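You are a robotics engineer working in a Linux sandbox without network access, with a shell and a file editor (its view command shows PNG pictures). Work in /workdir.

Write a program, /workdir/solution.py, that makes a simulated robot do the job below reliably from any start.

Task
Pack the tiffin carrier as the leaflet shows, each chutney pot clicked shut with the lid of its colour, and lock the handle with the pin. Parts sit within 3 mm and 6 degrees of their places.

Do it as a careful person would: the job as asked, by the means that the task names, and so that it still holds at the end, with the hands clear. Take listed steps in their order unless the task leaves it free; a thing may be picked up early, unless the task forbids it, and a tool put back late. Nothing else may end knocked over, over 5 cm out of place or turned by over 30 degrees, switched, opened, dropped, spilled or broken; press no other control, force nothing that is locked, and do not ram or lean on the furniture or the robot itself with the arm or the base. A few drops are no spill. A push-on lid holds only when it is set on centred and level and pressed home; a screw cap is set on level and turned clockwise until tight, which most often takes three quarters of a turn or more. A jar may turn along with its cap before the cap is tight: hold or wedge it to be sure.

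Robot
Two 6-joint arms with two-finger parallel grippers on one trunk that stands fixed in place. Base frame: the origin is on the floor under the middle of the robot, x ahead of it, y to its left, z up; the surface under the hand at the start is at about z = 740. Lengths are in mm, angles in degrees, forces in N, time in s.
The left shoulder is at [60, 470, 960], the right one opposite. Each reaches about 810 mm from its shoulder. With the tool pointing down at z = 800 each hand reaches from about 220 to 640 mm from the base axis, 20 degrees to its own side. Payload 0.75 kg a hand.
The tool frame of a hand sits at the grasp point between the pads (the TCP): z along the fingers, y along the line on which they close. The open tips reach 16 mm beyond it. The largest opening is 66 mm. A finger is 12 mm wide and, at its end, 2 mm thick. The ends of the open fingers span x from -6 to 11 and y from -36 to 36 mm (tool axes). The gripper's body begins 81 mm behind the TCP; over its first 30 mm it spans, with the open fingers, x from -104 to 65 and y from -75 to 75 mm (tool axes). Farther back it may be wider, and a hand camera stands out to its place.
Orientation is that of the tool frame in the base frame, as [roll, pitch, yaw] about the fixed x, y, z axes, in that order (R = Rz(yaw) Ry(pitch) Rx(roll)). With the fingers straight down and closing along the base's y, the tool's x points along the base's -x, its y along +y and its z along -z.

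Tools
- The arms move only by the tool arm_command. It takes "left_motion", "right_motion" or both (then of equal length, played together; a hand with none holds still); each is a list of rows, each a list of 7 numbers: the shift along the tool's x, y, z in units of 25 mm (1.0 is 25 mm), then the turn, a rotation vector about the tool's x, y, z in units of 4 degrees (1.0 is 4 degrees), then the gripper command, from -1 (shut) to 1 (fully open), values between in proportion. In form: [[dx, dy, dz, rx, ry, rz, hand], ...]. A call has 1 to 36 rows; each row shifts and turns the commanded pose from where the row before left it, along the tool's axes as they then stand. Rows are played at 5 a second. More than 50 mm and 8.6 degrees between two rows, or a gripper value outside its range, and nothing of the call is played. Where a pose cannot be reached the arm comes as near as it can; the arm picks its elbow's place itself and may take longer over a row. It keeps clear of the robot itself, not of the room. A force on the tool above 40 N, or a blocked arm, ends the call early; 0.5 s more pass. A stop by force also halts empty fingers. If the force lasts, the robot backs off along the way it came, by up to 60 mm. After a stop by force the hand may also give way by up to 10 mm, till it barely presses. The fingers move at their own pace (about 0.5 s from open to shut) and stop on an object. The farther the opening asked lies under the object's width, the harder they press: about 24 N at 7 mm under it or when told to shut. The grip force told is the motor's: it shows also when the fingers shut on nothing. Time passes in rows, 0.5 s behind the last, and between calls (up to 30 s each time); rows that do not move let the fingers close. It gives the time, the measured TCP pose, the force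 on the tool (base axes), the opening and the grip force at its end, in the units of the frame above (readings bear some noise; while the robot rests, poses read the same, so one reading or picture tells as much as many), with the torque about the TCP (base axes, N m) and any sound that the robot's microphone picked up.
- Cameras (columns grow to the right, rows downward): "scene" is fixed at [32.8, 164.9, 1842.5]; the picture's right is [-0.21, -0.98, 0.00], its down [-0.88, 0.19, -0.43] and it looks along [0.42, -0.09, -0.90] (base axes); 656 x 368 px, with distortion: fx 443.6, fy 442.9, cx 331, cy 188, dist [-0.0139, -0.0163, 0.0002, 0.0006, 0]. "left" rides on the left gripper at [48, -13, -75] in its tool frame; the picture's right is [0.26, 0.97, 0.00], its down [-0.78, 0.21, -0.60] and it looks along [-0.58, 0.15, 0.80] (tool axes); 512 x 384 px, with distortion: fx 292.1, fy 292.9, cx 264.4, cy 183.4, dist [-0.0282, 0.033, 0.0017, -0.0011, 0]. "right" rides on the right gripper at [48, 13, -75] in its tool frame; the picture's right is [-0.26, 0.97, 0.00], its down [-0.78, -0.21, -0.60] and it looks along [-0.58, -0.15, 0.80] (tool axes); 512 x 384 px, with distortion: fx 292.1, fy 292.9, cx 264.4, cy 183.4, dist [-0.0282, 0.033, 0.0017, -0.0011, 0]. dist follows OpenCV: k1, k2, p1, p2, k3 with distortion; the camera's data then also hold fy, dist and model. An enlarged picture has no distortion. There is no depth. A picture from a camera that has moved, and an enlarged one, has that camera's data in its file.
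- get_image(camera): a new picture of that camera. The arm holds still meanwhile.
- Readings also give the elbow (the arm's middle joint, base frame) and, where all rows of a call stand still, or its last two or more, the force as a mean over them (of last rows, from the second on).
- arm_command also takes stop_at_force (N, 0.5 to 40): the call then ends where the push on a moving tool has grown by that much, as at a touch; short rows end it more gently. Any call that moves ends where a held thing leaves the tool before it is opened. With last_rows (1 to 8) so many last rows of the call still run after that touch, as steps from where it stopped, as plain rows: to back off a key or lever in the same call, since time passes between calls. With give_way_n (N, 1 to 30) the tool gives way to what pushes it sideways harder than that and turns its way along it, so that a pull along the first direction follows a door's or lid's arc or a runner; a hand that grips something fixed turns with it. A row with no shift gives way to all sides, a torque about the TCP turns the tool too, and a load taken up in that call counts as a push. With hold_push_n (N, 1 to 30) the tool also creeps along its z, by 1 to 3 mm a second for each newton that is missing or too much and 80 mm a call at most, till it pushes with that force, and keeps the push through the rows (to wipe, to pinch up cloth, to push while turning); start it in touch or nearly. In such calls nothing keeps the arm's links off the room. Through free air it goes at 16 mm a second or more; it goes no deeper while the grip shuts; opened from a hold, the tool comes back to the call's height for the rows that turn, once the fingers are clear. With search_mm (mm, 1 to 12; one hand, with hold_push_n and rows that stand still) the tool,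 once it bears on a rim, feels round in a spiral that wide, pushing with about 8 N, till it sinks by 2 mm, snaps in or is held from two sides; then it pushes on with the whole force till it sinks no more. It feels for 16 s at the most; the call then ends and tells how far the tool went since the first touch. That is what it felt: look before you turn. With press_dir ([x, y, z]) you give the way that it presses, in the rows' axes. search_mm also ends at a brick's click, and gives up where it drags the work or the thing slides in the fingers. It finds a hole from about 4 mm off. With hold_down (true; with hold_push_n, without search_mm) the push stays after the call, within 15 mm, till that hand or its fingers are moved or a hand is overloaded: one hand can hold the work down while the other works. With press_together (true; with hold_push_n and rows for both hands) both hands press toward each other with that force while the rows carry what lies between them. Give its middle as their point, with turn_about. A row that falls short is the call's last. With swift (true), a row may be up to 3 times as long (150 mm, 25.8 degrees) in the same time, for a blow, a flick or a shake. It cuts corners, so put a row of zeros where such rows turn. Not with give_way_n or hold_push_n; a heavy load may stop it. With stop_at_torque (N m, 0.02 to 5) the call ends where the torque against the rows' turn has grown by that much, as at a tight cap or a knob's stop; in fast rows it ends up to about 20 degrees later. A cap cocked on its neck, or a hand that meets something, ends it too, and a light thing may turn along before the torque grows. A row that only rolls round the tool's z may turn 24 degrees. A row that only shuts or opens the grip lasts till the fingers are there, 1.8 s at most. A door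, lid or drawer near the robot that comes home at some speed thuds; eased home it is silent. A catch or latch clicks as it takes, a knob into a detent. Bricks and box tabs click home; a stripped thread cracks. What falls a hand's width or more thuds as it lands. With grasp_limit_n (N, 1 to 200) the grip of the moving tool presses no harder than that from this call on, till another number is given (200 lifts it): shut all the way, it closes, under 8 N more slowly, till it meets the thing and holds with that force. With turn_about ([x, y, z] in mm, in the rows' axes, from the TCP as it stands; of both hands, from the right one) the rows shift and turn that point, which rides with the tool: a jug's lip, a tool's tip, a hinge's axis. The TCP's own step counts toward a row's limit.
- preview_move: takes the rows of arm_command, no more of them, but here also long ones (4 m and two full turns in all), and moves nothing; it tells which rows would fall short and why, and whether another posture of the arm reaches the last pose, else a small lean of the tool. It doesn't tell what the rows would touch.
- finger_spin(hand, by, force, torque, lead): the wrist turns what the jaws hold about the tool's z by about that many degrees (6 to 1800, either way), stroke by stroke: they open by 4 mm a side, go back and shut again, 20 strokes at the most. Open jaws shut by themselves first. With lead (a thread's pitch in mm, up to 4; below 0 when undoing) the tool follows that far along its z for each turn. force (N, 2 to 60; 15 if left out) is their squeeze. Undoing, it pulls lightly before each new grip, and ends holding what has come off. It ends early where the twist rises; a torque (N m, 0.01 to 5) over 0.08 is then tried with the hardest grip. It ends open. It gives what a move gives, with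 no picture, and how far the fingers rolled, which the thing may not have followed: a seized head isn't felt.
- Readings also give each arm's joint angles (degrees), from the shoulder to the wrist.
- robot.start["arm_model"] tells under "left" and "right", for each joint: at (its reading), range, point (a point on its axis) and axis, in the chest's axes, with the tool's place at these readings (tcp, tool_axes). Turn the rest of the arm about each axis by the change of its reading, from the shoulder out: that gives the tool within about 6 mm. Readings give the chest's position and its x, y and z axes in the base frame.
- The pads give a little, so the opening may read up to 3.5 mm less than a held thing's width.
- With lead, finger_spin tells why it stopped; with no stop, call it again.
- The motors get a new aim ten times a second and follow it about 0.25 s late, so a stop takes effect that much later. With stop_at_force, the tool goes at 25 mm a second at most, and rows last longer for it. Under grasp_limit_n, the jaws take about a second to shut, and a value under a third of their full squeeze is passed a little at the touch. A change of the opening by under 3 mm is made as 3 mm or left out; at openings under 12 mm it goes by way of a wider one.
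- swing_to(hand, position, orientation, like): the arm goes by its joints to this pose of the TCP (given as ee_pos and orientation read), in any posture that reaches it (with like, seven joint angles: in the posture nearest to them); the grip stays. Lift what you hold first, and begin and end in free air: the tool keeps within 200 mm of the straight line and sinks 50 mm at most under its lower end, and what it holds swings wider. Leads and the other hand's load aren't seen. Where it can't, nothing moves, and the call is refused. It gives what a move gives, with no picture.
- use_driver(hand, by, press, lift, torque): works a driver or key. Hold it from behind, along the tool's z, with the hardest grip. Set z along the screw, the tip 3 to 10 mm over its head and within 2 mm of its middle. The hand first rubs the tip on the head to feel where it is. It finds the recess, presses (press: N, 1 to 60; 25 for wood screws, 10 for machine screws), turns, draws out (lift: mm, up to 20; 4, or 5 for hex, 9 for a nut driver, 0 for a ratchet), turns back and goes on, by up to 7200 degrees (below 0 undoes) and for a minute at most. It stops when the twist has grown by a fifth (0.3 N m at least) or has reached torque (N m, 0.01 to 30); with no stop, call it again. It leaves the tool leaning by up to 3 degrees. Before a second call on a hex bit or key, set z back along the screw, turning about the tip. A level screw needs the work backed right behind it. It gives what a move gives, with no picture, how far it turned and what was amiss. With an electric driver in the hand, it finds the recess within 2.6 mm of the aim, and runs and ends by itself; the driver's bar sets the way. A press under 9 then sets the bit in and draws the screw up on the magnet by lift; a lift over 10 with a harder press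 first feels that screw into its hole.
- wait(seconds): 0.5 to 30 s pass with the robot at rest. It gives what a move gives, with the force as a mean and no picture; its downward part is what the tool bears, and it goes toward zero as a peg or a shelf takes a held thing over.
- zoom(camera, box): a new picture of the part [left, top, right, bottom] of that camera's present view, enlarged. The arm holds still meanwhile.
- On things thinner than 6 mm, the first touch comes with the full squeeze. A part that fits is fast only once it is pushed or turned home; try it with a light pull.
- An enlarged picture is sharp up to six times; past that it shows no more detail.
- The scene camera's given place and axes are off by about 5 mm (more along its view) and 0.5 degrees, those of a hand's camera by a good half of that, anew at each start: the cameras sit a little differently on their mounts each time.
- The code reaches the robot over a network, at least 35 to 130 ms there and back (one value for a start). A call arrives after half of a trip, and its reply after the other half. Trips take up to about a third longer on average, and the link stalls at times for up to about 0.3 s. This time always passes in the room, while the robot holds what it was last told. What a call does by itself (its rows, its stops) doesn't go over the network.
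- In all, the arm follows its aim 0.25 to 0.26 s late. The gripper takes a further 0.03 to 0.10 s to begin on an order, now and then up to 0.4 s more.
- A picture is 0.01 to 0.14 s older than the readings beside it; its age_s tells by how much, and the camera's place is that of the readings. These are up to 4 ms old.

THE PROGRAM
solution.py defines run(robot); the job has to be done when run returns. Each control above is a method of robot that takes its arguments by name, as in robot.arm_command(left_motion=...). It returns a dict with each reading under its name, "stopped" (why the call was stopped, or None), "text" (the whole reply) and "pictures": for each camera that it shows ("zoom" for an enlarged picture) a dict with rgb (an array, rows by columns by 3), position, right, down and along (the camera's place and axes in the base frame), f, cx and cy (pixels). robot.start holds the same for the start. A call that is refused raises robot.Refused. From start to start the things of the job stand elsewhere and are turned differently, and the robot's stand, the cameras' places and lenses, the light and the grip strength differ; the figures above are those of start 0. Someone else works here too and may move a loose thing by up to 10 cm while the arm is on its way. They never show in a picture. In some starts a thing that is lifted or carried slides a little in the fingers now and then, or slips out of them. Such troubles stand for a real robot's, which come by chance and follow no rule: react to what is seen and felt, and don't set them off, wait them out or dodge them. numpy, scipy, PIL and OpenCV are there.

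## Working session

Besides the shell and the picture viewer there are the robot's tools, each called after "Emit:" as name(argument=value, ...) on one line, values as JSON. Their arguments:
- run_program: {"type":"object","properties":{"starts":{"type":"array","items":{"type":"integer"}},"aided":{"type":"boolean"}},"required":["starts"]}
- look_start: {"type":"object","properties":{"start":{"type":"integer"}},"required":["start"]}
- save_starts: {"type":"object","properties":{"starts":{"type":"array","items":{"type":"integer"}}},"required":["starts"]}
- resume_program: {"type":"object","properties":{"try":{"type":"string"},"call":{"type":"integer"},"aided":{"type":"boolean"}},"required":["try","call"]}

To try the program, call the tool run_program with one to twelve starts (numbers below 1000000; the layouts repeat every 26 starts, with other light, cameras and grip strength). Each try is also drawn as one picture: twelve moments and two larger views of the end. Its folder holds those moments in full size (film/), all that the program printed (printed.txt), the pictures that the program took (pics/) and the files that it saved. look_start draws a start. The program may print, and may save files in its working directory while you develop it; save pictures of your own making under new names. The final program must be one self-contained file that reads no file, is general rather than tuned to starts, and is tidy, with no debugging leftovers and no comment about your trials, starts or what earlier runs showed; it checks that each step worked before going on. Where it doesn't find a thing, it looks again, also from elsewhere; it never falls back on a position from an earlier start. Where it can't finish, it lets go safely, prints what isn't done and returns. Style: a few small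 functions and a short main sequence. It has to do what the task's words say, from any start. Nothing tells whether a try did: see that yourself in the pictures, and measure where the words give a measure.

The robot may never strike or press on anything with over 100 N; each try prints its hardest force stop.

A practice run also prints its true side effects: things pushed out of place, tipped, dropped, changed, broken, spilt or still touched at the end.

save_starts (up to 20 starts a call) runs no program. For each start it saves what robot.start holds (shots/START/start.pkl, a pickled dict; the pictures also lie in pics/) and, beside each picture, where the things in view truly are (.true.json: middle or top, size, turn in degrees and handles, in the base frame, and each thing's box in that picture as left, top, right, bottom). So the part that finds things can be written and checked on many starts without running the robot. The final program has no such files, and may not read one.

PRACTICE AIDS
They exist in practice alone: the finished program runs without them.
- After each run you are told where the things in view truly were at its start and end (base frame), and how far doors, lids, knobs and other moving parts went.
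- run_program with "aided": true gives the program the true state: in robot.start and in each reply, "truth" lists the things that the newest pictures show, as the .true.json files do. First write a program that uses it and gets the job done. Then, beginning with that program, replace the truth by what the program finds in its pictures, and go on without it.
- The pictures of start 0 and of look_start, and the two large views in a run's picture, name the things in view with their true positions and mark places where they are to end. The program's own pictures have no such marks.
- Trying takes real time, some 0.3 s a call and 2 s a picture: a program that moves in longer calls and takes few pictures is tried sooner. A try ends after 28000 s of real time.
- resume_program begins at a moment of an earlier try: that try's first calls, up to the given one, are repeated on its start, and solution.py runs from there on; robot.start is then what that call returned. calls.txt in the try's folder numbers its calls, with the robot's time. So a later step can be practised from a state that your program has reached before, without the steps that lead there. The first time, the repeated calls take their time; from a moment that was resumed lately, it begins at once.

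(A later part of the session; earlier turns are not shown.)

```bash
cd /workdir && cat src/e_fit.py src/f_world.py
```

```text
# ---------------------------------------------------------------- finding and fitting

def outline(view, points, T):
    """Points along a convex piece's outline in a view, with their pixels and outward normals."""
    uv = view.project(carry(T, points))
    k = cv2.convexHull(uv.astype(np.float32), returnPoints=False)[:, 0]
    k = np.r_[k, k[0]]
    sides = np.diff(uv[k], axis=0)
    run = np.r_[0, np.cumsum(np.linalg.norm(sides, axis=1))]
    n = int(np.clip(run[-1] / 4, 12, 100))
    at = (np.arange(n) + 0.5) * run[-1] / n
    P = np.column_stack([np.interp(at, run, points[k, axis]) for axis in range(3)])
    along = unit(sides[np.minimum(np.searchsorted(run, at, "right"), len(sides)) - 1])
    return P, view.project(carry(T, P)), np.column_stack([along[:, 1], -along[:, 0]])


def edge_profiles(view, points, cue, T, s, wide):
    """Across a convex piece's outline, at these offsets: how strong an edge is, and how like the piece's own."""
    P, uv, normal = outline(view, points, T)
    at = lambda d: view.sample(uv[:, None] + normal[:, None] * (s + d)[:, None])
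    (within, clear_within), (beyond, clear_beyond) = at(-wide), at(wide)
    if cue == "any":
        likely = np.linalg.norm(np.log(within + 20) - np.log(beyond + 20), axis=2) / 0.3
    else:
        likely = (likeness(within, cue) - likeness(beyond, cue)) / 0.7
    return P, uv, normal, np.linalg.norm(at(0.5)[0] - at(-0.5)[0], axis=2), likely * clear_within * clear_beyond


def ridge_profiles(view, points, width, T, s):
    """The same across a bright level strip of this width, such as the top of a steel rim."""
    ahead = unit(np.gradient(points, axis=0))
    uv, on, beside = (view.project(carry(T, points + d)) for d in (0, ahead, np.cross(Z, ahead) * width / 2))
    normal = unit(on - uv)[:, ::-1] * [1, -1]
    half = np.maximum(abs(np.sum((beside - uv) * normal, 1, keepdims=True)), 1.0)
    samples = [view.sample(uv[:, None] + normal[:, None] * (s + side * (half + d))[..., None]) for d in (-0.8, 0.8) for side in (1, -1)]
    white = np.log([np.minimum(colours[..., 1], colours[..., 2]) + 20 for colours, _ in samples])
    strength = np.sqrt(np.maximum(white[:2] - white[2:], 0).prod(0))
    return points, uv, normal, strength, strength / 0.1 * samples[2][1] * samples[3][1]


def edge_marks(view, shape, T, reach, plain=True):
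    """For each outline point in sight: the point, the edge's pixel, the normal, the edge's offset in mm
    and whether there is a likely edge within reach at all. Pieces without a colour cue count if plain."""
    mm = view.pixel(carry(T, shape.middle))
    far = max(reach / mm, 1.5)
    step = max(0.5, far / 24)
    s = np.arange(-round(far / step), round(far / step) + 1) * step
    marks = [np.zeros((0, 9))]
    for points, cue in [piece for piece in shape.pieces if plain or piece[1] != "any"]:
        if isinstance(cue, str):
            P, uv, normal, strength, likely = edge_profiles(view, points, cue, T, s, 1.5 if cue == "any" else max(2, 0.5 / mm))
        else:
            P, uv, normal, strength, likely = ridge_profiles(view, points, cue, T, s)
        likely = np.clip(likely, 0, 1)
        k = np.argmax((np.sqrt(strength) * likely * np.exp(-(s / far) ** 2))[:, 1:-1], 1) + 1
        rows = np.arange(len(k))
        low, peak, high = (strength[rows, k + d] for d in (-1, 0, 1))
        offset = s[k] + step * np.clip((low - high) / np.minimum(2 * (low - 2 * peak + high), -1e-3), -1, 1)
        found = likely[rows, k] > 0.3
        marks.append(np.column_stack([P, uv + normal * offset[:, None], normal, offset * mm, found])[view.sample(uv)[1]])
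    return np.vstack(marks)


def mark_misses(view, T, marks):
    """By how many pixels the outline at pose T misses these edge marks."""
    return np.sum((view.project(carry(T, marks[:, :3])) - marks[:, 3:5]) * marks[:, 5:7], axis=1)


def nudge(T, x, about):
    return about @ shift(x[:3]) @ turn(x[3:]) @ inv(about) @ T


def views_of(views, shape, T, most=8):
    """Those views that show this place best."""
    point = carry(T, shape.middle)
    seen = [view for view in views if view.sample(view.project(point[None]))[1][0]]
    return sorted(seen, key=lambda view: view.pixel(point) / unit(view.eye - point)[2] ** 2)[:most]


def support(views, shape, T):
    """The share of the outline in sight that has an edge right on it; 0 if too little is in sight."""
    hits = []
    for view in views:
        near = 2 * shape.slack + max(0.25, 0.7 * view.pixel(carry(T, shape.middle)))
        marks = edge_marks(view, shape, T, min(2.0, 2 * near), shape.pieces[0][1] == "any")
        hits += list(marks[:, 8] * (abs(marks[:, 7]) < near))
    return np.mean(hits) if len(hits) >= 15 else 0.0


def fit(views, shape, T, sigma=None, about=None, reach=8.0):
    """The pose near T at which the shape's outline lies on the pictures' edges, and its support.

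    sigma tells how free the pose is along and about the axes of the frame about (by default the part's own).
    """
    sigma = shape.freedom if sigma is None else np.array(sigma, float)
    about = T if about is None else about
    x = np.zeros(6)
    for reach in np.geomspace(reach, 1.0, 6) if views else ():
        now = nudge(T, x, about)
        seen = [(view, view.pixel(carry(now, shape.middle)), edge_marks(view, shape, now, reach, reach <= 2.2)) for view in views]
        seen = [(view, mm, marks[marks[:, 8] > 0]) for view, mm, marks in seen]

        def misses(x):
            moved = nudge(T, x, about)
            return np.concatenate([mark_misses(view, moved, marks) * mm / np.hypot(shape.slack, 0.4 * mm)
                                   for view, mm, marks in seen])

        x = solve(misses, x, sigma, [1.5 * reach] * 2, trust=0.3 * reach)
    return nudge(T, x, about), support(views, shape, nudge(T, x, about))


def plan_view(views, cue, xs, ys, z, steep=8, doubt=1e-3):
    """The mean likeness of each point of a level grid over the views, the steep ones counting most."""
    grid = np.dstack([*np.meshgrid(xs, ys, indexing="ij"), np.full((len(xs), len(ys)), z)]).astype(np.float32)
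    total, weight = np.zeros((2,) + grid.shape[:2], np.float32)
    for view in views:
        colours, clear = view.sample(view.project(grid))
        w = clear * unit(view.eye - grid)[..., 2] ** steep
        total += w * likeness(colours, cue)
        weight += w
    return total / np.maximum(weight, doubt)


def stencil(shape, yaw, step):
    """A filter that answers to the shape's outline from above: plus just inside it, minus just outside."""
    cue, half = shape.pieces[0][1], int((np.linalg.norm(shape.corners[:, :2], axis=1).max() + 8) / step)
    cover = np.zeros((16 * half + 8,) * 2, np.uint8)
    for points, _ in shape.pieces:
        if abs(points[:, 2].mean() - shape.pieces[0][0][:, 2].mean()) < 5:
            flat = carry(turn(Z * yaw), points)[:, 1::-1] * 8 / step + 8 * half + 4
            cv2.fillConvexPoly(cover, cv2.convexHull(flat.astype(np.int32)), 255)
    cover = cv2.resize(cover.astype(np.float32), (2 * half + 1,) * 2, interpolation=cv2.INTER_AREA)
    kernel = cv2.GaussianBlur(cover, (0, 0), 1.0 / step) - cv2.GaussianBlur(cover, (0, 0), 4.0 / step)
    return 2 * kernel / abs(kernel).sum()


def find(views, shape, low, high, count, z=None):
    """Up to count fitted poses of the shape between these corners of the table, each with its support."""
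    step, z, fine, shape = 2.0, TABLE + shape.rest if z is None else z, shape, shape.rough
    xs, ys = (np.arange(a - shape.size, b + shape.size, step) for a, b in zip(low, high))
    image = plan_view(views, shape.pieces[0][1], xs, ys, z + shape.pieces[0][0][:, 2].mean())
    best, yaws = np.zeros((2,) + image.shape, np.float32)
    for yaw in np.arange(0, max(shape.period, 1), 150 / shape.size):
        answer = cv2.filter2D(image, -1, stencil(shape, yaw, step), borderType=cv2.BORDER_REPLICATE)
        yaws[answer > best], best = yaw, np.maximum(best, answer)
    found = []
    for _ in range(count):
        i, j = np.unravel_index(best.argmax(), best.shape)
        T = upright([xs[i], ys[j], z], yaws[i, j])
        for model in dict.fromkeys([shape, fine]):
            T, share = fit(views_of(views, shape, T), model, T, reach=6.0)
        found.append((T, share))
        cv2.circle(best, (int(j), int(i)), int(0.8 * shape.size / step), 0.0, -1)
    return sorted(found, key=lambda pair: -pair[1])


# ---------------------------------------------------------------- the table and what is on it

SURVEY = [(-50, 25, 50, -10, 110, -100), (-10, 15, 95, -60, 90, -60), (-65, 10, 80, 10, 90, -50), (-65, 5, 90, 15, 85, -15),
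          (-65, 10, 90, 50, 80, 50), (-65, 5, 105, 65, 45, 100), (-65, -5, 100, 35, 45, 115), (-55, 35, 55, 40, 95, 140),
          (-55, 35, 45, 50, 90, 135), (15, 25, 65, 15, 105, 130), (25, 0, 100, -5, 65, 100), (45, -20, 115, -15, 105, 65),
          (45, -10, 125, -55, 85, -20), (25, -10, 120, -60, 65, -30), (40, -5, 115, -60, 75, -80), (25, 25, 70, -55, 70, -110)]
PARK = (20, -35, 120, 0, 90, 0)
AREA = (220, -480), (800, 720)
LEAFLET_SLOPE = 1.75
PLATFORM = beads(10, box(span(130, 208, 13), span(-640, 640, 13), [826]))
KIT = [CARRIER, *TINS, LID, HANDLE, PIN, *[LADDOO] * 4, *[ROLL] * 3, *[POTS["green"]] * 2, POTS["red"], *[CAPS["green"]] * 2, CAPS["red"]]


class Thing:
    """A part of the kit. Its pose is None while it is not found; once packed, it moves with the carrier."""

    def __init__(self, shape):
        self.shape, self.name, self.pose, self.home = shape, shape.name, None, None
        self.packed, self.troubles = shape is CARRIER, 0

    def body(self):
        return carry_beads(self.pose, self.shape.body)


class World:
    """Both arms, the parts of the kit, and everything else as spheres to keep clear of."""

    def __init__(self, robot):
        self.arms = self.packer, self.helper = Arm(robot, "left"), Arm(robot, "right")
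        self.things = [Thing(shape) for shape in KIT]
        self.carrier, self.clutter, self.ground = self.things[0], PLATFORM, np.zeros((0, 3))
        self.swerves = itertools.cycle([0, 0, 5, 5, -5, -5])

    def of(self, shape):
        return [thing for thing in self.things if thing.shape is shape]

    def obstacles(self, *but):
        return np.vstack([self.clutter] + [thing.body() for thing in self.things if thing not in but and thing.pose is not None])

    def taken(self):
        return [carry(thing.pose, thing.shape.middle) for thing in self.things if thing.pose is not None]

    def top(self):
        """The uppermost of the carrier, the tins and their lid, as far as they are packed."""
        return [thing for thing in self.things[:5] if thing.packed][-1]

    def move_stack(self, thing, pose):
        """Moves the carrier and all that is packed, so that this one of them is at this pose."""
        change = pose @ inv(thing.pose)
        for other in self.things:
            if other.packed:
                other.pose = change @ other.pose


def convincing(shape, share):
    return share > (0.55 if shape.pieces[0][1] in ("green", "red", "food") else 0.4)


def candidates(views, shape, count, taken, area=AREA, z=None):
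    """Up to count convincing poses of the shape that are not where another thing is."""
    poses = []
    for T, share in find(views, shape, *area, 2 * count + 4, z):
        middle = carry(T, shape.middle)
        if convincing(shape, share) and all(np.linalg.norm((middle - other)[:2]) > 22 for other in taken):
            poses.append(T)
            taken = taken + [middle]
    return poses[:count]


def turn_to_posts(views, T):
    """The pose of a carrier whose base is at T, turned so that its uprights match the pictures."""
    views = views_of(views, POSTS, T, 6)
    T = max((upright(T[:3, 3], yaw) for yaw in np.arange(0, 180, 1.0)), key=lambda T: support(views, POSTS, T))
    return fit(views, CARRIER, T, reach=2.0)[0]


def identify(world, views):
    """Gives every thing without a pose one from these views, if it can be found."""
    if world.carrier.pose is None:
        for T in candidates(views, BASE, 1, world.taken()):
            world.carrier.pose = turn_to_posts(views, T)
    tins = [(thing, inside) for thing, inside in zip(world.things[1:], INSIDES) if thing.pose is None]
    poses = candidates(views, TIN, len(tins), world.taken()) if tins else []
    fits = [[fit(views_of(views, TIN, T), thing.shape, T, reach=4.0)[0] for T in poses] for thing, _ in tins]
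    match = [support(views_of(views, TIN, T), inside, T) for (_, inside), row in zip(tins, fits) for T in row]
    for i, j in zip(*linear_sum_assignment(-np.reshape(match, (len(tins), len(poses))))):
        tins[i][0].pose = fits[i][j]
    for shape in dict.fromkeys(KIT[4:]):
        missing = [thing for thing in world.of(shape) if thing.pose is None]
        for thing, T in zip(missing, candidates(views, shape, len(missing), world.taken()) if missing else []):
            thing.pose = T


def refine(world, views, pairs):
    """Fits the calibration and all poses together to the features and the outlines, with the table level."""
    things = [thing for thing in world.things if thing.pose is not None]
    flat = [thing.shape in (CARRIER, LID, *TINS) for thing in things]
    sigma = np.array([thing.shape.freedom for thing in things])
    sigma[flat, 2] = 0.4
    for _ in range(2):
        seen = [[(view, marks[marks[:, 8] > 0]) for view in views_of(views, thing.shape, thing.pose, 12)
                 for marks in [edge_marks(view, thing.shape, thing.pose, 2.0)]] for thing in things]
        for thing in itertools.compress(things, flat):
            thing.pose[2, 3] = TABLE
        poses = lambda x: [nudge(thing.pose, d, thing.pose) for thing, d in zip(things, x.reshape(-1, 6))]

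        def misses(x):
            return np.concatenate([epipolar_misses(views, pairs)] + [
                mark_misses(view, T, marks) * 0.25 / (thing.shape.slack + 0.2)
                for thing, T, sights in zip(things, poses(x), seen) for view, marks in sights])

        for thing, T in zip(things, poses(calibrate(world.arms, views, misses, [2.0, 0.7, 0.5], sigma.ravel()))):
            thing.pose = T


def map_clutter(world, views):
    """Maps the bare table, and the heights of what is not of the kit: leaflets, the board, tall coloured things."""
    xs, ys = (np.arange(a - 80, b + 80, 6.0) for a, b in zip(*AREA))
    for view, thing in itertools.product(views, world.things):
        if thing.pose is not None:
            view.cover(carry(thing.pose, thing.shape.hull), 3.0)
    covered = plan_view(views, "steel", xs, ys, TABLE + 4) > 0.7
    paper = ndimage.binary_closing(covered & (plan_view(views, "paper", xs, ys, TABLE, 3) > 0.25), np.ones((5, 3)))
    paper = ndimage.binary_opening(paper & (xs > world.carrier.pose[0, 3])[:, None], np.ones((15, 5)))
    depth = np.cumsum(np.cumsum(paper, 0) > 0, 0) * 6.0
    heights = np.maximum(covered * 8.0, np.where(depth < 190, np.minimum(depth * LEAFLET_SLOPE, 280), 0))
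    for z in range(50, 120, 10):
        tall = ndimage.binary_opening(plan_view(views, "vivid", xs, ys, TABLE + z, 1, 2.0) > 0.6, np.ones((3, 3)))
        heights[tall & (heights < z)] = z
    zs = np.arange(4, 280, 8.0)
    full = heights[..., None] > zs
    skin = full & ~ndimage.binary_erosion(full, border_value=1)
    skin[..., 0] &= ~ndimage.binary_erosion(full[..., 0], iterations=2, border_value=1)
    stands = [carry_beads(upright([*thing.pose[:2, 3], TABLE], yaw_of(thing.pose)), STAND)
              for thing in world.of(HANDLE) + world.of(PIN) if thing.pose is not None]
    world.clutter = np.vstack([beads(4, box(xs, ys, TABLE + zs)[skin.ravel()]), *stands, PLATFORM])
    world.clutter[world.clutter[:, 2] > TABLE + 25, 3] = 9
    world.ground = box(xs, ys, [TABLE])[ndimage.binary_erosion(heights == 0, iterations=4).ravel()]
```

```bash
cd /workdir && cat src/g_plan.py
```

```text
# ---------------------------------------------------------------- planning grips and ways

class Solid:
    """A convex body, held as planes that bound it."""

    def __init__(self, corners):
        self.corners, self.middle, self.half = corners, (corners.min(0) + corners.max(0)) / 2, np.ptp(corners, axis=0) / 2
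        self.normals = np.vstack([np.unique(ConvexHull(corners).equations[:, :3].round(3), axis=0), ball(1, 70)])
        self.offsets = (corners @ self.normals.T).max(0)

    def gap(self, points, radii, enough):
        """The least gap to these spheres (their middles as three rows), or enough if it is more."""
        off = abs(points - self.middle[:, None]) - self.half[:, None]
        near = np.maximum(np.maximum(off[0], off[1]), off[2]) < enough + radii
        return ((self.normals @ points[:, near] - self.offsets[:, None]).max(0) - radii[near]).min(initial=enough)


FINGER = Solid(np.vstack([box(xs, ys, [z]) for z, xs, ys in [
    (16, (-4, 8), (0, 2)), (-29.5, (-22, 23), (2.5, 21)), (-47, (-27.5, 27.5), (3.5, 26)), (-74, (-19, 19), (4, 26))]]))
BODY = [Solid(corners) for corners in (
    box([-20, 20], [-75, 75], [-98, -74]), box([-31, 31], [-50, 50], [-99, -95]), box([-38, 16], [-17, 17], [-131, -98]),
    np.vstack([box([x], [-21, 21], [z]) for x, z in [(-104, -96), (-114, -118), (-73, -136), (-38, -134), (-38, -115)]]),
    np.vstack([disc(27, -131, 12), can(42, -240, -185, 12)]))]
CAMERA = {side: Solid(np.vstack([ball(13, 30) + [53, -13 * side, -82], [[20, -5 * side, -98]]])) for side in (1, -1)}
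DOWN = turn(Y * 180)


def room(arm, T, opening, obstacles, enough=12.0, load=None):
    """The least gap between the hand at T, with its load, and the obstacles or the table.

    The fingers may come closer than the rest, so their gaps count for more.
    """
    points, radii = T[:3, :3].T @ (obstacles[:, :3] - T[:3, 3]).T, obstacles[:, 3]
    folded = np.array([points[0], abs(points[1]) - opening / 2, points[2]])
    tips = carry(T, box([-4, 8], [-opening / 2 - 2, opening / 2 + 2], [16]))[:, 2].min() - TABLE
    gap = min(enough, 3 * tips, 2 + 1.5 * FINGER.gap(folded, radii, (enough - 2) / 1.5))
    for solid in BODY + [CAMERA[arm.side]] + ([load] if load else []):
        if gap > -3:
            gap = solid.gap(points, radii, min(gap, (solid.corners @ T[2, :3]).min() + T[2, 3] - TABLE))
    return gap


def around(obstacles, point, radius):
    """Those obstacles that a hand working at this point may meet."""
    offsets = obstacles[:, :3] - point
    return obstacles[np.hypot(offsets[:, 0], offsets[:, 1]) < np.minimum(radius, 90 + 3 * (offsets[:, 2] + 10))]


class Grip:
    """A way to hold a part: the tool's pose in the part's frame, the width between the pads, the squeeze,
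    the height from which the part is let go, and a cost for being awkward."""

    def __init__(self, contact, pad, lean, width, force, tilt=0.0, drop=0.0, cost=0.0, aside=0.0):
        self.pose = contact @ turn(X * tilt) @ turn(Y * -lean) @ DOWN @ shift([-2 - aside, 0, -pad])
        self.width, self.force, self.drop = width, force, drop
        self.cost = cost + 0.1 * ((lean + 5) / 25) ** 2 + 0.05 * (tilt / 25) ** 2 + 0.03 * drop


@functools.cache
def grips_of(shape, loose=False):
    """The ways to hold a part; loose ones are for moving it from one place on the table to another."""
    leans = range(-30, 46, 5)
    if shape in TINS:
        return [Grip(turn(Z * side) @ shift([0, RIM - 1, RIM_HEIGHT - 19]) @ turn(Z * flip), 16, lean, 2, 200,
                     cost=abs(lean) / 100 + abs(side) / 300)
                for side in (-16, 0, 16) for flip in (0, 180) for lean in range(-30, 31, 5)]
    if shape is ROLL and loose:
        return [Grip(shift(X * along), 12, lean, 25, 3, tilt, 1, abs(along) / 150)
                for along in (-20, -10, 0, 10, 20) for lean in leans[::2] for tilt in range(-24, 25, 8)]
    if shape is LADDOO and loose:
        return [Grip(np.eye(4), 12, lean, 33, 3, tilt, 1) for lean in leans for tilt in (-20, 0, 20)]
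    if shape is ROLL:
        return [Grip(shift(X * along), 13.5, lean, 25, 3, tilt, 5 + abs(tilt) / 4 + more, abs(along) / 150)
                for along in range(-20, 21, 8) for lean in range(-24, 41, 8) for tilt in range(-42, 43, 6) for more in (0, 3, 6, 9)]
    if shape is LADDOO:
        return [Grip(np.eye(4), 14.5, lean, 33, 3, tilt, drop) for lean in leans for tilt in (-8, 0, 8) for drop in (1, 4, 7)]
    if shape in POTS.values():
        return [Grip(shift(Z * z), 16, lean, 32, 10, cost=abs(z - 16) / 60) for lean in leans for z in (16, 20)]
    if shape in CAPS.values():
        return [Grip(shift(Z * (2.8 + abs(lean) / 25)), 16, lean, 36.5, 10, aside=np.clip(lean / 6, -3, 3)) for lean in leans]
    if shape is LID:
        return [Grip(shift(Z * (12 + abs(lean) / 15)), 16, lean, 35, 200) for lean in leans]
    if shape is HANDLE:
        return [Grip(shift(Z * 44), 10, lean, 18, 200, tilt) for lean in leans for tilt in range(-20, 21, 10)]
    return [Grip(shift(X * -91), 10, lean, 18, 200, cost=abs(lean - 15) / 40) for lean in range(-15, 56, 5)]


def alike(shape, pose):
    """The poses in which the part looks the same as in this one."""
    if shape is PIN:
        return [frame(pose[:3, 3], Z, pose[:3, 0]) @ turn(X * roll) for roll in sorted(range(-80, 81, 5), key=abs)]
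    return [pose @ turn(Z * yaw) for yaw in range(0, 360, shape.period or 10)]


def inside(world, pose, radius=70):
    return np.linalg.norm((pose - world.carrier.pose)[:2, 3]) < radius


def ways_out(world, shape, pose):
    """Lists of shifts that lead a part from this pose out into free air."""
    if not inside(world, pose):
        return [[Z * z for z in (0, 15, 40)]]
    if shape is PIN:
        return [[-pose[:3, 0] * x for x in (0, 25, 80, 170)]]
    top = world.carrier.pose[2, 3] + POST_TOP + 12 + shape.rest * shape.small - pose[2, 3]
    if not shape.small:
        return [[Z * z for z in (0, 15, (top + 15) / 2, top)]]
    across = world.carrier.pose[:3, 1] * -np.sign(world.carrier.pose[0, 1])
    return [[Z * z for z in (0, 15, 45)] + [Z * (45 + k * max(top - 45, 30)) + across * k * out for k in (0.3, 0.6, 1)]
            for out in (0, 60)]


def way_in(world, pose, grip, way_out):
    """The shifts by which the open hand comes to a part: along its fingers, or as the part leaves the carrier."""
    return way_out if inside(world, pose) else [-(pose @ grip.pose)[:3, 2] * z for z in (0, 20, 40, 60)]


def rate(world, arm, thing, grip, pose, obstacles, picking, worst=2.5, spare=4.0):
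    """The least risk of using this grip at one of the poses that are like this one, that pose, and the way out."""
    best = worst, None, None
    for P in alike(thing.shape, pose):
        T = shift(Z * (0 if picking else grip.drop)) @ P @ grip.pose
        q = arm.joints(T, spare)
        if q is None:
            continue
        base = 0.03 * (q[5] / 150) ** 2 + 0.03 * (q[3] / 60) ** 2 + 0.1 * np.exp((30 - q[2]) / 10)
        gap, checks = grip.width + (9 if picking and not inside(world, P) else 4), []
        if picking and not inside(world, P):
            own = np.vstack([obstacles, carry_beads(P, thing.shape.body - [0, 0, 0, 4])])
            checks = list(zip(way_in(world, P, grip, None), [gap, gap, gap, WIDEST], [own] * 4))
        for way in ways_out(world, thing.shape, P):
            risk = base
            for offset, opening, near in checks + [(offset, gap, obstacles) for offset in way]:
                there = arm.joints(shift(offset) @ T, spare - 2)
                if there is None or abs(there - q).max() > 60:
                    break
                risk = max(risk, base + np.exp(-room(arm, shift(offset) @ T, opening, near) / 3) + 0.2 * np.exp((26 - there[2]) / 5))
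                if risk >= best[0]:
                    break
            else:
                best = risk, P, way
    return best


class Plan:
    """The least risky of these grips for taking a thing at one pose and setting it down at another."""

    def __init__(self, world, arm, thing, source, target, grips=None, worst=4.0):
        near_source, near_target = (around(world.obstacles(thing), P[:3, 3], 250) for P in (source, target))
        self.arm, self.risk, self.grip = arm, worst, None
        for grip in sorted(grips or grips_of(thing.shape), key=lambda grip: grip.cost):
            if grip.cost > self.risk - 0.05 or all(arm.joints(P @ grip.pose, 4.0) is None for P in alike(thing.shape, source)):
                continue
            risk, end, _ = rate(world, arm, thing, grip, target, near_target, False, min(2.5, self.risk - grip.cost))
            if end is not None:
                more, start, way = rate(world, arm, thing, grip, source, near_source, True, min(2.5, self.risk - grip.cost - risk))
                if start is not None:
                    self.risk, self.grip, self.source, self.way, self.target = grip.cost + risk + more, grip, start, way, target


def good_grips(world, arm, thing, target):
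    """Grips of all slants that serve well for setting a thing down at this pose, and the risk of the best."""
    near, least, rated = around(world.obstacles(thing), target[:3, 3], 250), 2.5, {}
    for grip in sorted(grips_of(thing.shape), key=lambda grip: grip.cost):
        slant = tuple(np.round(4 * grip.pose[:2, 2]))
        worst = min(least + 0.6, rated.get(slant, [3.0])[0]) - grip.cost
        risk, end, _ = rate(world, arm, thing, grip, target, near, False, worst) if worst > 0.03 else (0, None, None)
        if end is not None:
            rated[slant], least = (risk + grip.cost, grip), min(least, risk + grip.cost)
    return [grip for risk, grip in rated.values() if risk < least + 0.6], least


def free_spots(world, thing, arm, count):
    """Poses for a thing on bare table, clear of other things, that lie well for this arm and the packing one."""
    others = world.obstacles(thing)
    tree = cKDTree(others[:, :2])
    gaps = tree.query(world.ground[:, :2])[0]
    far = np.max([np.linalg.norm((world.ground - one.shoulder)[:, :2], axis=1) for one in (arm, world.packer)], axis=0)
    merit, spots = np.minimum(gaps, max(55, thing.shape.size + 15)) - 0.25 * np.maximum(far, 480) - 1e3 * (gaps < 28), []
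    for _ in range(count):
        point = world.ground[merit.argmax()]
        merit[np.linalg.norm(world.ground - point, axis=1) < 25] = -np.inf
        for yaw in range(0, max(thing.shape.period, 1), 15):
            pose = upright(point + Z * thing.shape.rest, yaw)
            body = carry_beads(pose, thing.shape.body)
            if (tree.query(body[:, :2])[0] - body[:, 3]).min() > 10:
                spots.append(pose)
    return spots


def plan_for(world, thing, target):
    """The next move that brings a thing toward its target: straight there, or to a spot where it can be taken better."""
    packer, loose = world.packer, grips_of(thing.shape, loose=True)
    grips, least = good_grips(world, packer, thing, target)
    best = Plan(world, packer, thing, thing.pose, target)
    if thing.shape is PIN:
        best = min(best, Plan(world, world.helper, thing, thing.pose, target), key=lambda plan: plan.risk)
    if best.grip and (best.risk < least + 0.5 or not thing.shape.small):
        return best
    bound = best.risk - 0.4
    for arm in world.arms if grips else ():
        if not Plan(world, arm, thing, thing.pose, thing.pose, loose).grip:
            continue
        spots = free_spots(world, thing, arm, 8)
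        onward = [Plan(world, packer, thing, pose, target, grips).risk for pose in spots]
        if min(onward, default=0) > bound and arm is not packer:
            onward = [2.0 + Plan(world, packer, thing, pose, pose, loose[::3]).risk / 4 for pose in spots]
        for risk, pose in sorted(zip(onward, spots), key=lambda pair: pair[0])[:12]:
            plan = Plan(world, arm, thing, thing.pose, pose, loose, min(4.0, 2 * (bound - risk)))
            if plan.grip:
                best, bound = plan, risk + plan.risk / 2 - 0.05
    if best.grip is None:
        raise Trouble(f"no grip reaches the {thing.name}")
    return best


def nearer(world, arm):
    """A shift, of well under 5 cm, by which the tin in this hand can draw a far carrier better into reach."""
    others, middle, tool = world.obstacles(world.carrier, arm.load), world.carrier.pose[:3, 3], arm.tool()
    shifts = sorted(box(span(-42, 42, 6), span(-42, 42, 6), [0]), key=lambda d: (
        max(np.linalg.norm((middle + d - arm.shoulder)[:2]), 590) + 0.3 * np.linalg.norm(d)))
    free = lambda d: ((np.linalg.norm((others[:, :3] - middle - d)[:, :2], axis=1) - others[:, 3]).min() > 82
                      and room(arm, shift(d) @ tool, 12, others) > 8)
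    return next(d for d in shifts if np.linalg.norm(d) < 10 or (np.linalg.norm(d) < 42 and free(d)))


def vantage(world, arm, point, distance, slant=Z):
    """Joint readings, near the present ones, from which the open hand sees this point from about that side."""
    ray, now, options = arm.lens()[:3, :3] @ unit([0, -0.22, 1]), arm.tool(arm.wish), []
    for yaw, *lean in itertools.product(range(-180, 180, 30), range(-60, 61, 15), range(-60, 61, 15)):
        R = turn([*lean, 0]) @ turn(Z * (yaw + yaw_of(now))) @ turn(X * 180)
        T = shift(point - carry(R, arm.lens()[:3, 3] + distance * ray)) @ R
        q = arm.joints(T, 3.0)
        if q is not None:
            options.append((100 * np.linalg.norm(carry(R, ray) + unit(slant)) + 0.1 * np.linalg.norm(q - arm.wish), q))
    obstacles = world.obstacles()
    for _, q in sorted(options, key=lambda pair: pair[0])[:60]:
        if room(arm, arm.tool(q), WIDEST, obstacles, 24.0) > 22:
            return q
    if distance > 400:
        raise Trouble(f"the {arm.name} hand finds no place to look from")
    return vantage(world, arm, point, distance + 30, slant)


def raised(arm, q, z):
    """The joint readings with the tool lifted to this height, and drawn in as far as that needs."""
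    T = arm.tool(q)
    inward = unit((arm.shoulder - T[:3, 3]) * [1, 1, 0])
    lifted = (arm.joints(shift(Z * max(z - T[2, 3], 0) + inward * d) @ T) for d in range(0, 240, 20))
    return next((p for p in lifted if p is not None and abs(p - q).max() < 90), q)


def levelled(arm, q):
    """Joint readings near q at which the load is upright."""
    T = arm.tool(q)
    p = arm.joints(spun(T, np.degrees(np.cross((T @ arm.hold)[:3, 2], Z))))
    return q if p is None or abs(p - q).max() > 30 else p


def route(world, arm, goal):
    """Takes the hand to these joint readings by the lowest way that has room."""
    obstacles, best = world.obstacles(arm.load), (-np.inf, None)
    load = Solid(carry(arm.hold, arm.load.shape.hull)) if arm.load else None
    gap = lambda T: room(arm, T, arm.opening, around(obstacles, T[:3, 3] - Z * 70, 300), 30.0, load)
    ends = [(T[:3, 3], gap(T)) for T in (arm.tool(arm.wish), arm.tool(goal))]
    for z in (0, 840, 890, 940, 990, 1040, 1090):
        stops = [arm.wish, raised(arm, arm.wish, z), raised(arm, goal, z), goal]
        path = [q for a, b in zip(stops, stops[1:]) for q in np.linspace(a, b, int(abs(a - b).max() / 2.5) + 2)[1:]]
        if arm.load and arm.load.shape in POTS.values():
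            path = [levelled(arm, q) for q in path[:-1]] + [goal]
        poses = [arm.tool(q) for q in path]
        spare = min(gap(T) - min(28, *(g + 0.15 * np.linalg.norm(T[:3, 3] - p) for p, g in ends)) for T in poses)
        best = max(best, (spare, path), key=lambda pair: pair[0])
        if spare > -3:
            break
    arm.travel(*best[1])
```

```bash
cd /workdir && cat src/h_look.py src/i_hand.py
```

```text
# ---------------------------------------------------------------- looking

def tour(world, arm):
    """Pictures of the table from all round, taken by this arm; each tour goes a little otherwise."""
    views, swerve = [], next(world.swerves) * np.array([1, 0, 0, 0, 0, 2])
    for q in SURVEY:
        arm.travel(arm.mirrored(q + swerve))
        views.append(arm.look())
    arm.travel(arm.mirrored(PARK))
    return views


def survey(world):
    """Calibrates the arms, finds the kit and maps the rest."""
    for arm in world.arms:
        arm.resync()
    world.helper.travel(world.helper.mirrored(PARK))
    for _ in range(3):
        views = tour(world, world.packer) + tour(world, world.helper)
        pairs = match_features(views)
        calibrate(world.arms, views, lambda _: epipolar_misses(views, pairs), [24, 16, 12, 8, 6, 4, 3, 2, 1.5, 1, .7, .5, .5])
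        identify(world, views)
        if world.carrier.pose is not None:
            refine(world, views, pairs)
            identify(world, views)
            return map_clutter(world, views)
    raise Trouble("the carrier is not in sight")


def park(world, arm):
    if abs(arm.wish - arm.mirrored(PARK)).max() > 1:
        route(world, arm, arm.mirrored(PARK))


def look_at(world, arm, point, distance, slant=Z):
    """A view of this point, taken with the empty hand."""
    route(world, arm, vantage(world, arm, point, distance, slant))
    arm.set_jaws(WIDEST)
    return arm.look()


def past_load(view):
    """The view with what the hand holds marked as hiding the rest."""
    arm, past = view.arm, copy.copy(view)
    shape = arm.load.shape.rough
    past.cover(carry(arm.tool(view.q) @ arm.hold, shape.hull if shape is TIN else shape.corners), 2.0)
    return past


def into_tin(world, view):
    """The view of what is inside the uppermost tin."""
    return view.through(carry(world.top().pose, disc(RIM - 3, RIM_HEIGHT)))


def far_apart(A, B, mm, degrees):
    return np.linalg.norm((A - B)[:3, 3]) > mm or np.linalg.norm(twist(inv(A) @ B)) > degrees


def sight(view, thing):
    """Corrects where a loose thing lies by this view; raises Trouble if it is not about where it was."""
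    shape = thing.shape
    pose, share = fit([view], shape, thing.pose, np.minimum(shape.freedom, [6, 6, 1.5, 0, 2, 5]), reach=6.0)
    if not convincing(shape, share) or far_apart(thing.pose, pose, 9, 10):
        raise Trouble(f"the {thing.name} is not where it was")
    thing.pose = pose


def sight_stack(world, view, doubt):
    """Corrects where the carrier stands, within about this doubt; raises Trouble if the view shows it gone."""
    top, shape = world.top(), world.top().shape
    pose, share = fit([view], shape, top.pose, [doubt, doubt, 1, 0, 0, doubt / 2 * bool(shape.period)], reach=2 * doubt + 1)
    if convincing(shape, share):
        world.move_stack(top, pose)
    elif share < 0.2 and len(edge_marks(view, shape, top.pose, 1.0)) > 25:
        raise Trouble("the carrier is not where it was")


def sight_posts(world, view):
    """Corrects, by a view from above, how the uprights stand to what is stacked between them."""
    pose, share = fit([view], POSTS, world.carrier.pose, [0.3, 1.5, 0, 0, 0, 0.7], reach=2.2)
    if share > 0.55:
        world.carrier.pose = pose


def sight_load(arm, view, fresh=False):
    """Corrects how the load sits in the fingers by this view; raises Trouble if it is gone or far askew.

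    Unless the grip is fresh, what was measured before stands till a view clearly shows something else.
    """
    tool, thing, shape = arm.tool(view.q), arm.load, arm.load.shape
    if not arm.holding():
        raise Trouble(f"the {thing.name} is not in the hand")
    if shape in (ROLL, LADDOO):
        shape = shape.squashed(inv(arm.hold) @ np.diag([1, np.clip(arm.opening / arm.plan.grip.width, 0.7, 1), 1, 1]) @ arm.hold)
    elif shape in (LID, HANDLE, PIN) and not fresh:
        shape = shape.plain()
    pads, kept = tool @ shift([2, 0, 14]), tool @ arm.hold
    fitted = lambda slid: fit([view], shape, nudge(kept, slid, pads), [2, 1, 2, 3, 6, 2], pads, reach=6.0)
    options = [fitted(np.zeros(6)), (kept, support([view], shape, kept) + (0 if fresh else 0.1))]
    if not convincing(shape, max(share for _, share in options) - 0.2):
        for x, z, pitch in itertools.product((-5, 0, 5), (0, 5), (-20, -10, 0, 10, 20)):
            T, share = fitted(np.array([x, 0, z, 0, pitch, 0]))
            options += [(T, share - 0.15)] * int(convincing(shape, share - 0.15))
    T, share = max(options, key=lambda pair: pair[1])
    if not convincing(shape, share + 0.12):
        raise Trouble(f"the {thing.name} sits badly in the hand")
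    thing.pose, arm.hold = T, inv(tool) @ T


def look_round(world, point):
    """Views of this point from above and from two sides, by the arm that is nearer to it."""
    arm, other = sorted(world.arms, key=lambda arm: np.linalg.norm(arm.shoulder - point))
    park(world, other)
    inward = unit((arm.shoulder - point) * [1, 1, 0])
    return [look_at(world, arm, point, 300, Z + 0.2 * inward + side * np.cross(Z, inward)) for side in (0.35, 0, -0.35)]


def look_all_over(world):
    views = []
    for arm in world.arms:
        park(world, arm)
    for arm in world.arms:
        arm.set_jaws(WIDEST)
        views += tour(world, arm)
    return views


def find_carrier(world):
    """Looks for the carrier where it was, and then all over the table."""
    top = world.top()
    shape = BASE if top is world.carrier else top.shape
    loose = [thing.pose[:3, 3] for thing in world.things if not thing.packed and thing.pose is not None and not inside(world, thing.pose)]
    for look in (lambda: look_round(world, carry(top.pose, shape.middle)), lambda: look_all_over(world)):
        views = look()
        pose, share = fit(views_of(views, shape, top.pose), top.shape, top.pose, [5, 5, 1, 0, 0, 4 * bool(top.shape.period)])
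        if convincing(shape, share) and not far_apart(top.pose, pose, 4, 3):
            return world.move_stack(top, pose)
        for T in [pose] if convincing(shape, share) else candidates(views, shape, 1, loose, z=top.pose[2, 3]):
            if not shape.period:
                T = upright(T[:3, 3], yaw_of(turn_to_posts(views, upright([*T[:2, 3], TABLE])) @ inv(world.carrier.pose) @ top.pose))
            return world.move_stack(top, min(T, T @ turn(Z * 180), key=lambda P: np.linalg.norm(twist(inv(top.pose) @ P))))
    raise Trouble("the carrier is not in sight")


def find_in_carrier(world, thing, views, last):
    """The pose of a thing that lies in or on the carrier, if these views show it there."""
    shape, top = thing.shape, world.top()
    settled = lambda T: fit(views, shape.plain() if shape in (HANDLE, PIN) else shape, T, [3, 3, 4, 6, 6, 6], reach=5.0)
    others = [carry(one.pose, one.shape.middle) for one in world.things[7:] if one.packed and one.pose[2, 3] > top.pose[2, 3]]
    options = [settled(last)] if last is not None and inside(world, last) else []
    floor = TIN_FLOOR + shape.rest if shape.small else SEAT if top is world.carrier else PITCH
    for height in () if shape in (HANDLE, PIN) else (floor, floor + 12, floor + 24):
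        area = top.pose[:2, 3] - 50, top.pose[:2, 3] + 50
        options += [settled(T) for T in candidates(views, shape, 1, others * shape.small, area, top.pose[2, 3] + height)]
    fresh = [(T, share) for T, share in options if convincing(shape, share - 0.1) and T[2, 3] > top.pose[2, 3] + 1
             and all(np.linalg.norm(carry(T, shape.middle) - other) > 10 for other in others)]
    return max(fresh, key=lambda pair: pair[1])[0] if fresh else None


def find_again(world, thing):
    """Looks for a loose thing about where it was last, in the carrier, and then all over the table."""
    last, thing.pose = thing.pose, None
    if last is not None and not inside(world, last, 110):
        identify(world, look_round(world, np.r_[last[:2, 3], TABLE]))
    if thing.pose is None:
        views = look_round(world, carry(world.top().pose, TIN.middle))
        thing.pose = find_in_carrier(world, thing, views, last)
        identify(world, views)
    if thing.pose is None:
        identify(world, look_all_over(world))


# ---------------------------------------------------------------- taking and setting down

class Target:
    """Where a part is to go: a pose in the frame of the thing that is to bear it, or else on the table."""

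    def __init__(self, place, base=None):
        self.place, self.base = place, base

    def pose(self):
        return self.base.pose @ self.place if self.base else self.place


def approach(world, arm, way):
    """Takes the hand to the outer end of a way that it is to go in by."""
    route(world, arm, arm.toward(way[-1]))
    arm.resync()
    arm.settle(way[-1], 3.0, 6.0)
    arm.way = way


def withdraw(arm):
    """Draws the hand out from wherever it is on its way in."""
    way, arm.way, arm.wish = arm.way, [], arm.q.copy()
    gone = lambda T: np.linalg.norm((T - way[0])[:3, 3])
    rest = [T for T in way if gone(T) > gone(arm.tool()) + 3]
    for stops, mm in ((rest[:1], 4.0), (rest[1:], 10.0)):
        if stops:
            arm.line(*stops, mm=mm, dither=0)


def take(world, plan, thing):
    """Takes the thing as planned, looking at it twice on the way, and lifts it."""
    arm, grip, thing.pose = plan.arm, plan.grip, plan.source
    along = lambda offsets: [shift(offset) @ thing.pose @ grip.pose for offset in offsets]
    offsets, packed = way_in(world, thing.pose, grip, plan.way), inside(world, thing.pose)
    look = lambda: sight_stack(world, arm.look(), 2.0) if packed else sight(arm.look(), thing)
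    arm.jaws = WIDEST
    approach(world, arm, along(offsets))
    look()
    arm.jaws = grip.width + (4 if packed else 9)
    arm.line(*along(offsets)[-2:0:-1])
    arm.settle(along(offsets)[1], 1.2, 4.0)
    look()
    arm.way = along(offsets)
    arm.line(arm.way[0], mm=5.0)
    for _ in range(3):
        if 1.5 < abs(arm.miss()[2]) < 7:
            arm.line(shift(Z * arm.miss()[2] / 2) @ arm.way[0])
            arm.wish = arm.toward(arm.way[0])
    if np.linalg.norm(arm.miss()) > 7:
        raise Trouble(f"something is in the way at the {thing.name}")
    arm.set_jaws(0, grip.force)
    thing.home = thing.home if packed and thing.home is not None else thing.pose
    arm.load, arm.plan, arm.hold, arm.way = thing, plan, inv(arm.tool()) @ thing.pose, along(plan.way)
    withdraw(arm)
    sight_load(arm, arm.look(), fresh=not packed or thing.shape.small)


class Placing:
    """The way by which the load in this hand goes to a target, kept up to date by looking."""

    def __init__(self, world, arm, target):
        self.world, self.arm, self.target, thing = world, arm, target, arm.load
        self.grip = copy.copy(arm.plan.grip)
        self.grip.pose, self.grip.drop = inv(arm.hold), self.grip.drop if target.base else min(self.grip.drop, 1)
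        near = around(world.obstacles(thing), target.pose()[:3, 3], 350)
        _, pose, self.offsets = rate(world, arm, thing, self.grip, target.pose(), near, False, 4.0, -2.0)
        if pose is None:
            raise Trouble(f"the {thing.name} cannot be set down as it is held")
        self.variant = inv(target.pose()) @ pose
        approach(world, arm, [self.tool(offset) for offset in self.offsets])

    def tool(self, offset=0 * Z):
        return shift(offset + Z * self.grip.drop) @ self.target.pose() @ self.variant @ inv(self.arm.hold)

    def align(self):
        """Looks at the load and, where it comes from above, at the carrier and at the pot that is to bear it."""
        view, base = self.arm.look(), self.target.base
        sight_load(self.arm, view)
        if base and self.arm.load.shape is not PIN:
            sight_stack(self.world, past_load(view), 1.5)
        if base and base.shape in POTS.values():
            pose, share = fit([into_tin(self.world, past_load(view))], base.shape, base.pose, [0.7, 0.7, 0.3, 0, 0, 0], reach=2.0)
            base.pose = pose if convincing(base.shape, share) else base.pose
        self.arm.way = [self.tool(offset) for offset in self.offsets]


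def lower(arm, T, brink, play, along):
    """Lowers the load from its brink to the tool pose T; where it bears too early, it tries beside that."""
    across = np.cross(Z, along)
    for aside in (0 * along, 1.5 * along, -1.5 * along, 1.5 * across, -1.5 * across, 3 * along, -3 * along):
        arm.settle(shift(aside + Z * brink) @ T)
        for height in [brink - 15, 12, 0] if brink > 30 else [brink - 15, 0] if brink > 15 else [0]:
            stops = [shift(aside + Z * height) @ T]
            if not height:
                stops.append(arm.tool(arm.pressing(arm.toward(stops[0]), 2.5)))
            arm.line(*stops, mm=6.0)
            if (arm.tool() - T)[2, 3] > (height + 6 if height else play):
                break
        else:
            return
        brink = brink if height else min(brink, (arm.tool() - T)[2, 3] + 8)
    raise Trouble(f"the {arm.load.name} does not go down into its place")


def release(arm, fall=0.0):
    """Lets go of the load and draws the hand back."""
    arm.set_jaws(max(arm.plan.grip.width + 4, 12))
    arm.load.pose, arm.load = shift(-Z * fall) @ arm.tool() @ arm.hold, None
    arm.way = [shift((arm.tool() - arm.way[0])[:3, 3] * [1, 1, 0]) @ T for T in arm.way]
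    withdraw(arm)


def lay_down(world, arm, pose):
    """Lays the load down at this pose outside the carrier."""
    placing = Placing(world, arm, Target(pose))
    placing.align()
    arm.line(*arm.way[-2:0:-1], placing.tool(), mm=5.0)
    release(arm, placing.grip.drop)


def put(world, arm, target):
    """Sets the load into the carrier, lets go and draws back."""
    shape, placing = arm.load.shape, Placing(world, arm, target)
    tips = world.carrier.pose[2, 3] + POST_TOP - target.pose()[2, 3]
    brink = tips - 30 if shape in TINS else tips + 7 if shape is HANDLE else 13
    placing.align()
    arm.line(*(placing.tool(offset) for offset in placing.offsets[::-1] if offset[2] > max(brink, 24) + 5),
             placing.tool(Z * max(brink, 24)))
    placing.align()
    if placing.grip.drop:
        arm.line(placing.tool(Z * 6), mm=5.0)
        arm.settle(placing.tool(), 0.8, 2.5)
    else:
        lower(arm, placing.tool(), brink, 8 if shape in CAPS.values() else 4.5, world.carrier.pose[:3, 0])
    if shape is TINS[0] and np.linalg.norm(pull := nearer(world, arm)) >= 10:
        before = arm.tool()
        arm.line(shift(pull) @ arm.tool(arm.wish), mm=3.0)
        pulled = shift((arm.tool() - before)[:3, 3] * [1, 1, 0])
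        world.move_stack(world.carrier, pulled @ world.carrier.pose)
    release(arm, placing.grip.drop)


def click_shut(world, arm, cap):
    """Presses a lid home on its pot with the closed fingers, as gently as will do."""
    top, best = cap.pose @ shift(Z * 9.5), (2.5, None, None)
    near = around(world.obstacles(cap), top[:3, 3], 250)
    for lean, tilt in itertools.product(range(-30, 46, 10), range(-30, 31, 10)):
        grip = Grip(np.eye(4), 16, lean, 0, 0, tilt)
        tips = carry(grip.pose, box([-4, 8], [0], [16]))
        grip.pose = shift(-tips[tips[:, 2] < tips[:, 2].min() + 0.1].mean(0)) @ grip.pose
        risk, pose, offsets = rate(world, arm, cap, grip, top, near, False, best[0] - 3 * grip.cost)
        best = best if pose is None else (risk + 3 * grip.cost, pose @ grip.pose, offsets)
    _, T, offsets = best
    if T is None:
        raise Trouble(f"the fingers do not reach the {cap.name}")
    arm.set_jaws(0, 10)
    approach(world, arm, [shift(offset) @ T for offset in offsets])
    arm.line(*arm.way[-2:0:-1])
    for newtons in (14, 22, 29, 35):
        arm.settle(shift(Z * 12) @ T)
        arm.line(T, mm=4.0)
        arm.press(newtons)
        if arm.snapped:
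            return withdraw(arm)
    raise Trouble(f"the {cap.name} does not click shut")


def thread(arm, T, tip, ahead, stroke, lever):
    """Pushes the pin's tip from the tool pose T through the hole before it, and gives the pose at the end.

    Where the tip bears, it is drawn back and swung aside about a point that lies this lever behind it.
    """
    pivot = shift(tip - lever * ahead)
    for up, aside, _ in np.vstack([0 * Z, disc(2.5, 0, 6)[[0, 3, 1, 4, 2, 5]], disc(5, 0, 10)]):
        swing = np.degrees(np.cross(ahead, up * Z + aside * np.cross(Z, ahead)) / lever)
        start = pivot @ turn(swing) @ inv(pivot) @ T
        arm.settle(start, 0.8, 0.8)
        arm.line(shift(stroke * ahead) @ start, mm=4.0)
        if arm.miss() @ ahead < 3.5:
            return shift(stroke * ahead) @ start
    raise Trouble("the pin does not find its hole")


def insert_pin(world, arm, target):
    """Pushes the pin through both uprights till its knob is about to touch."""
    placing = Placing(world, arm, target)
    placing.align()
    ahead, middle = target.pose()[:3, 0], target.pose()[:3, 3]
    T = thread(arm, placing.tool(-154 * ahead), middle - POST * ahead, ahead, 18, 400)
    T = shift(117 * ahead) @ T
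    arm.line(T, mm=5.0)
    T = thread(arm, T, middle + POST * ahead, ahead, 18, 2 * POST)
    arm.line(shift(2 * ahead) @ T)
    arm.way = [arm.tool() @ shift(-Z * back) for back in (0, 20, 50)]
    release(arm)
```

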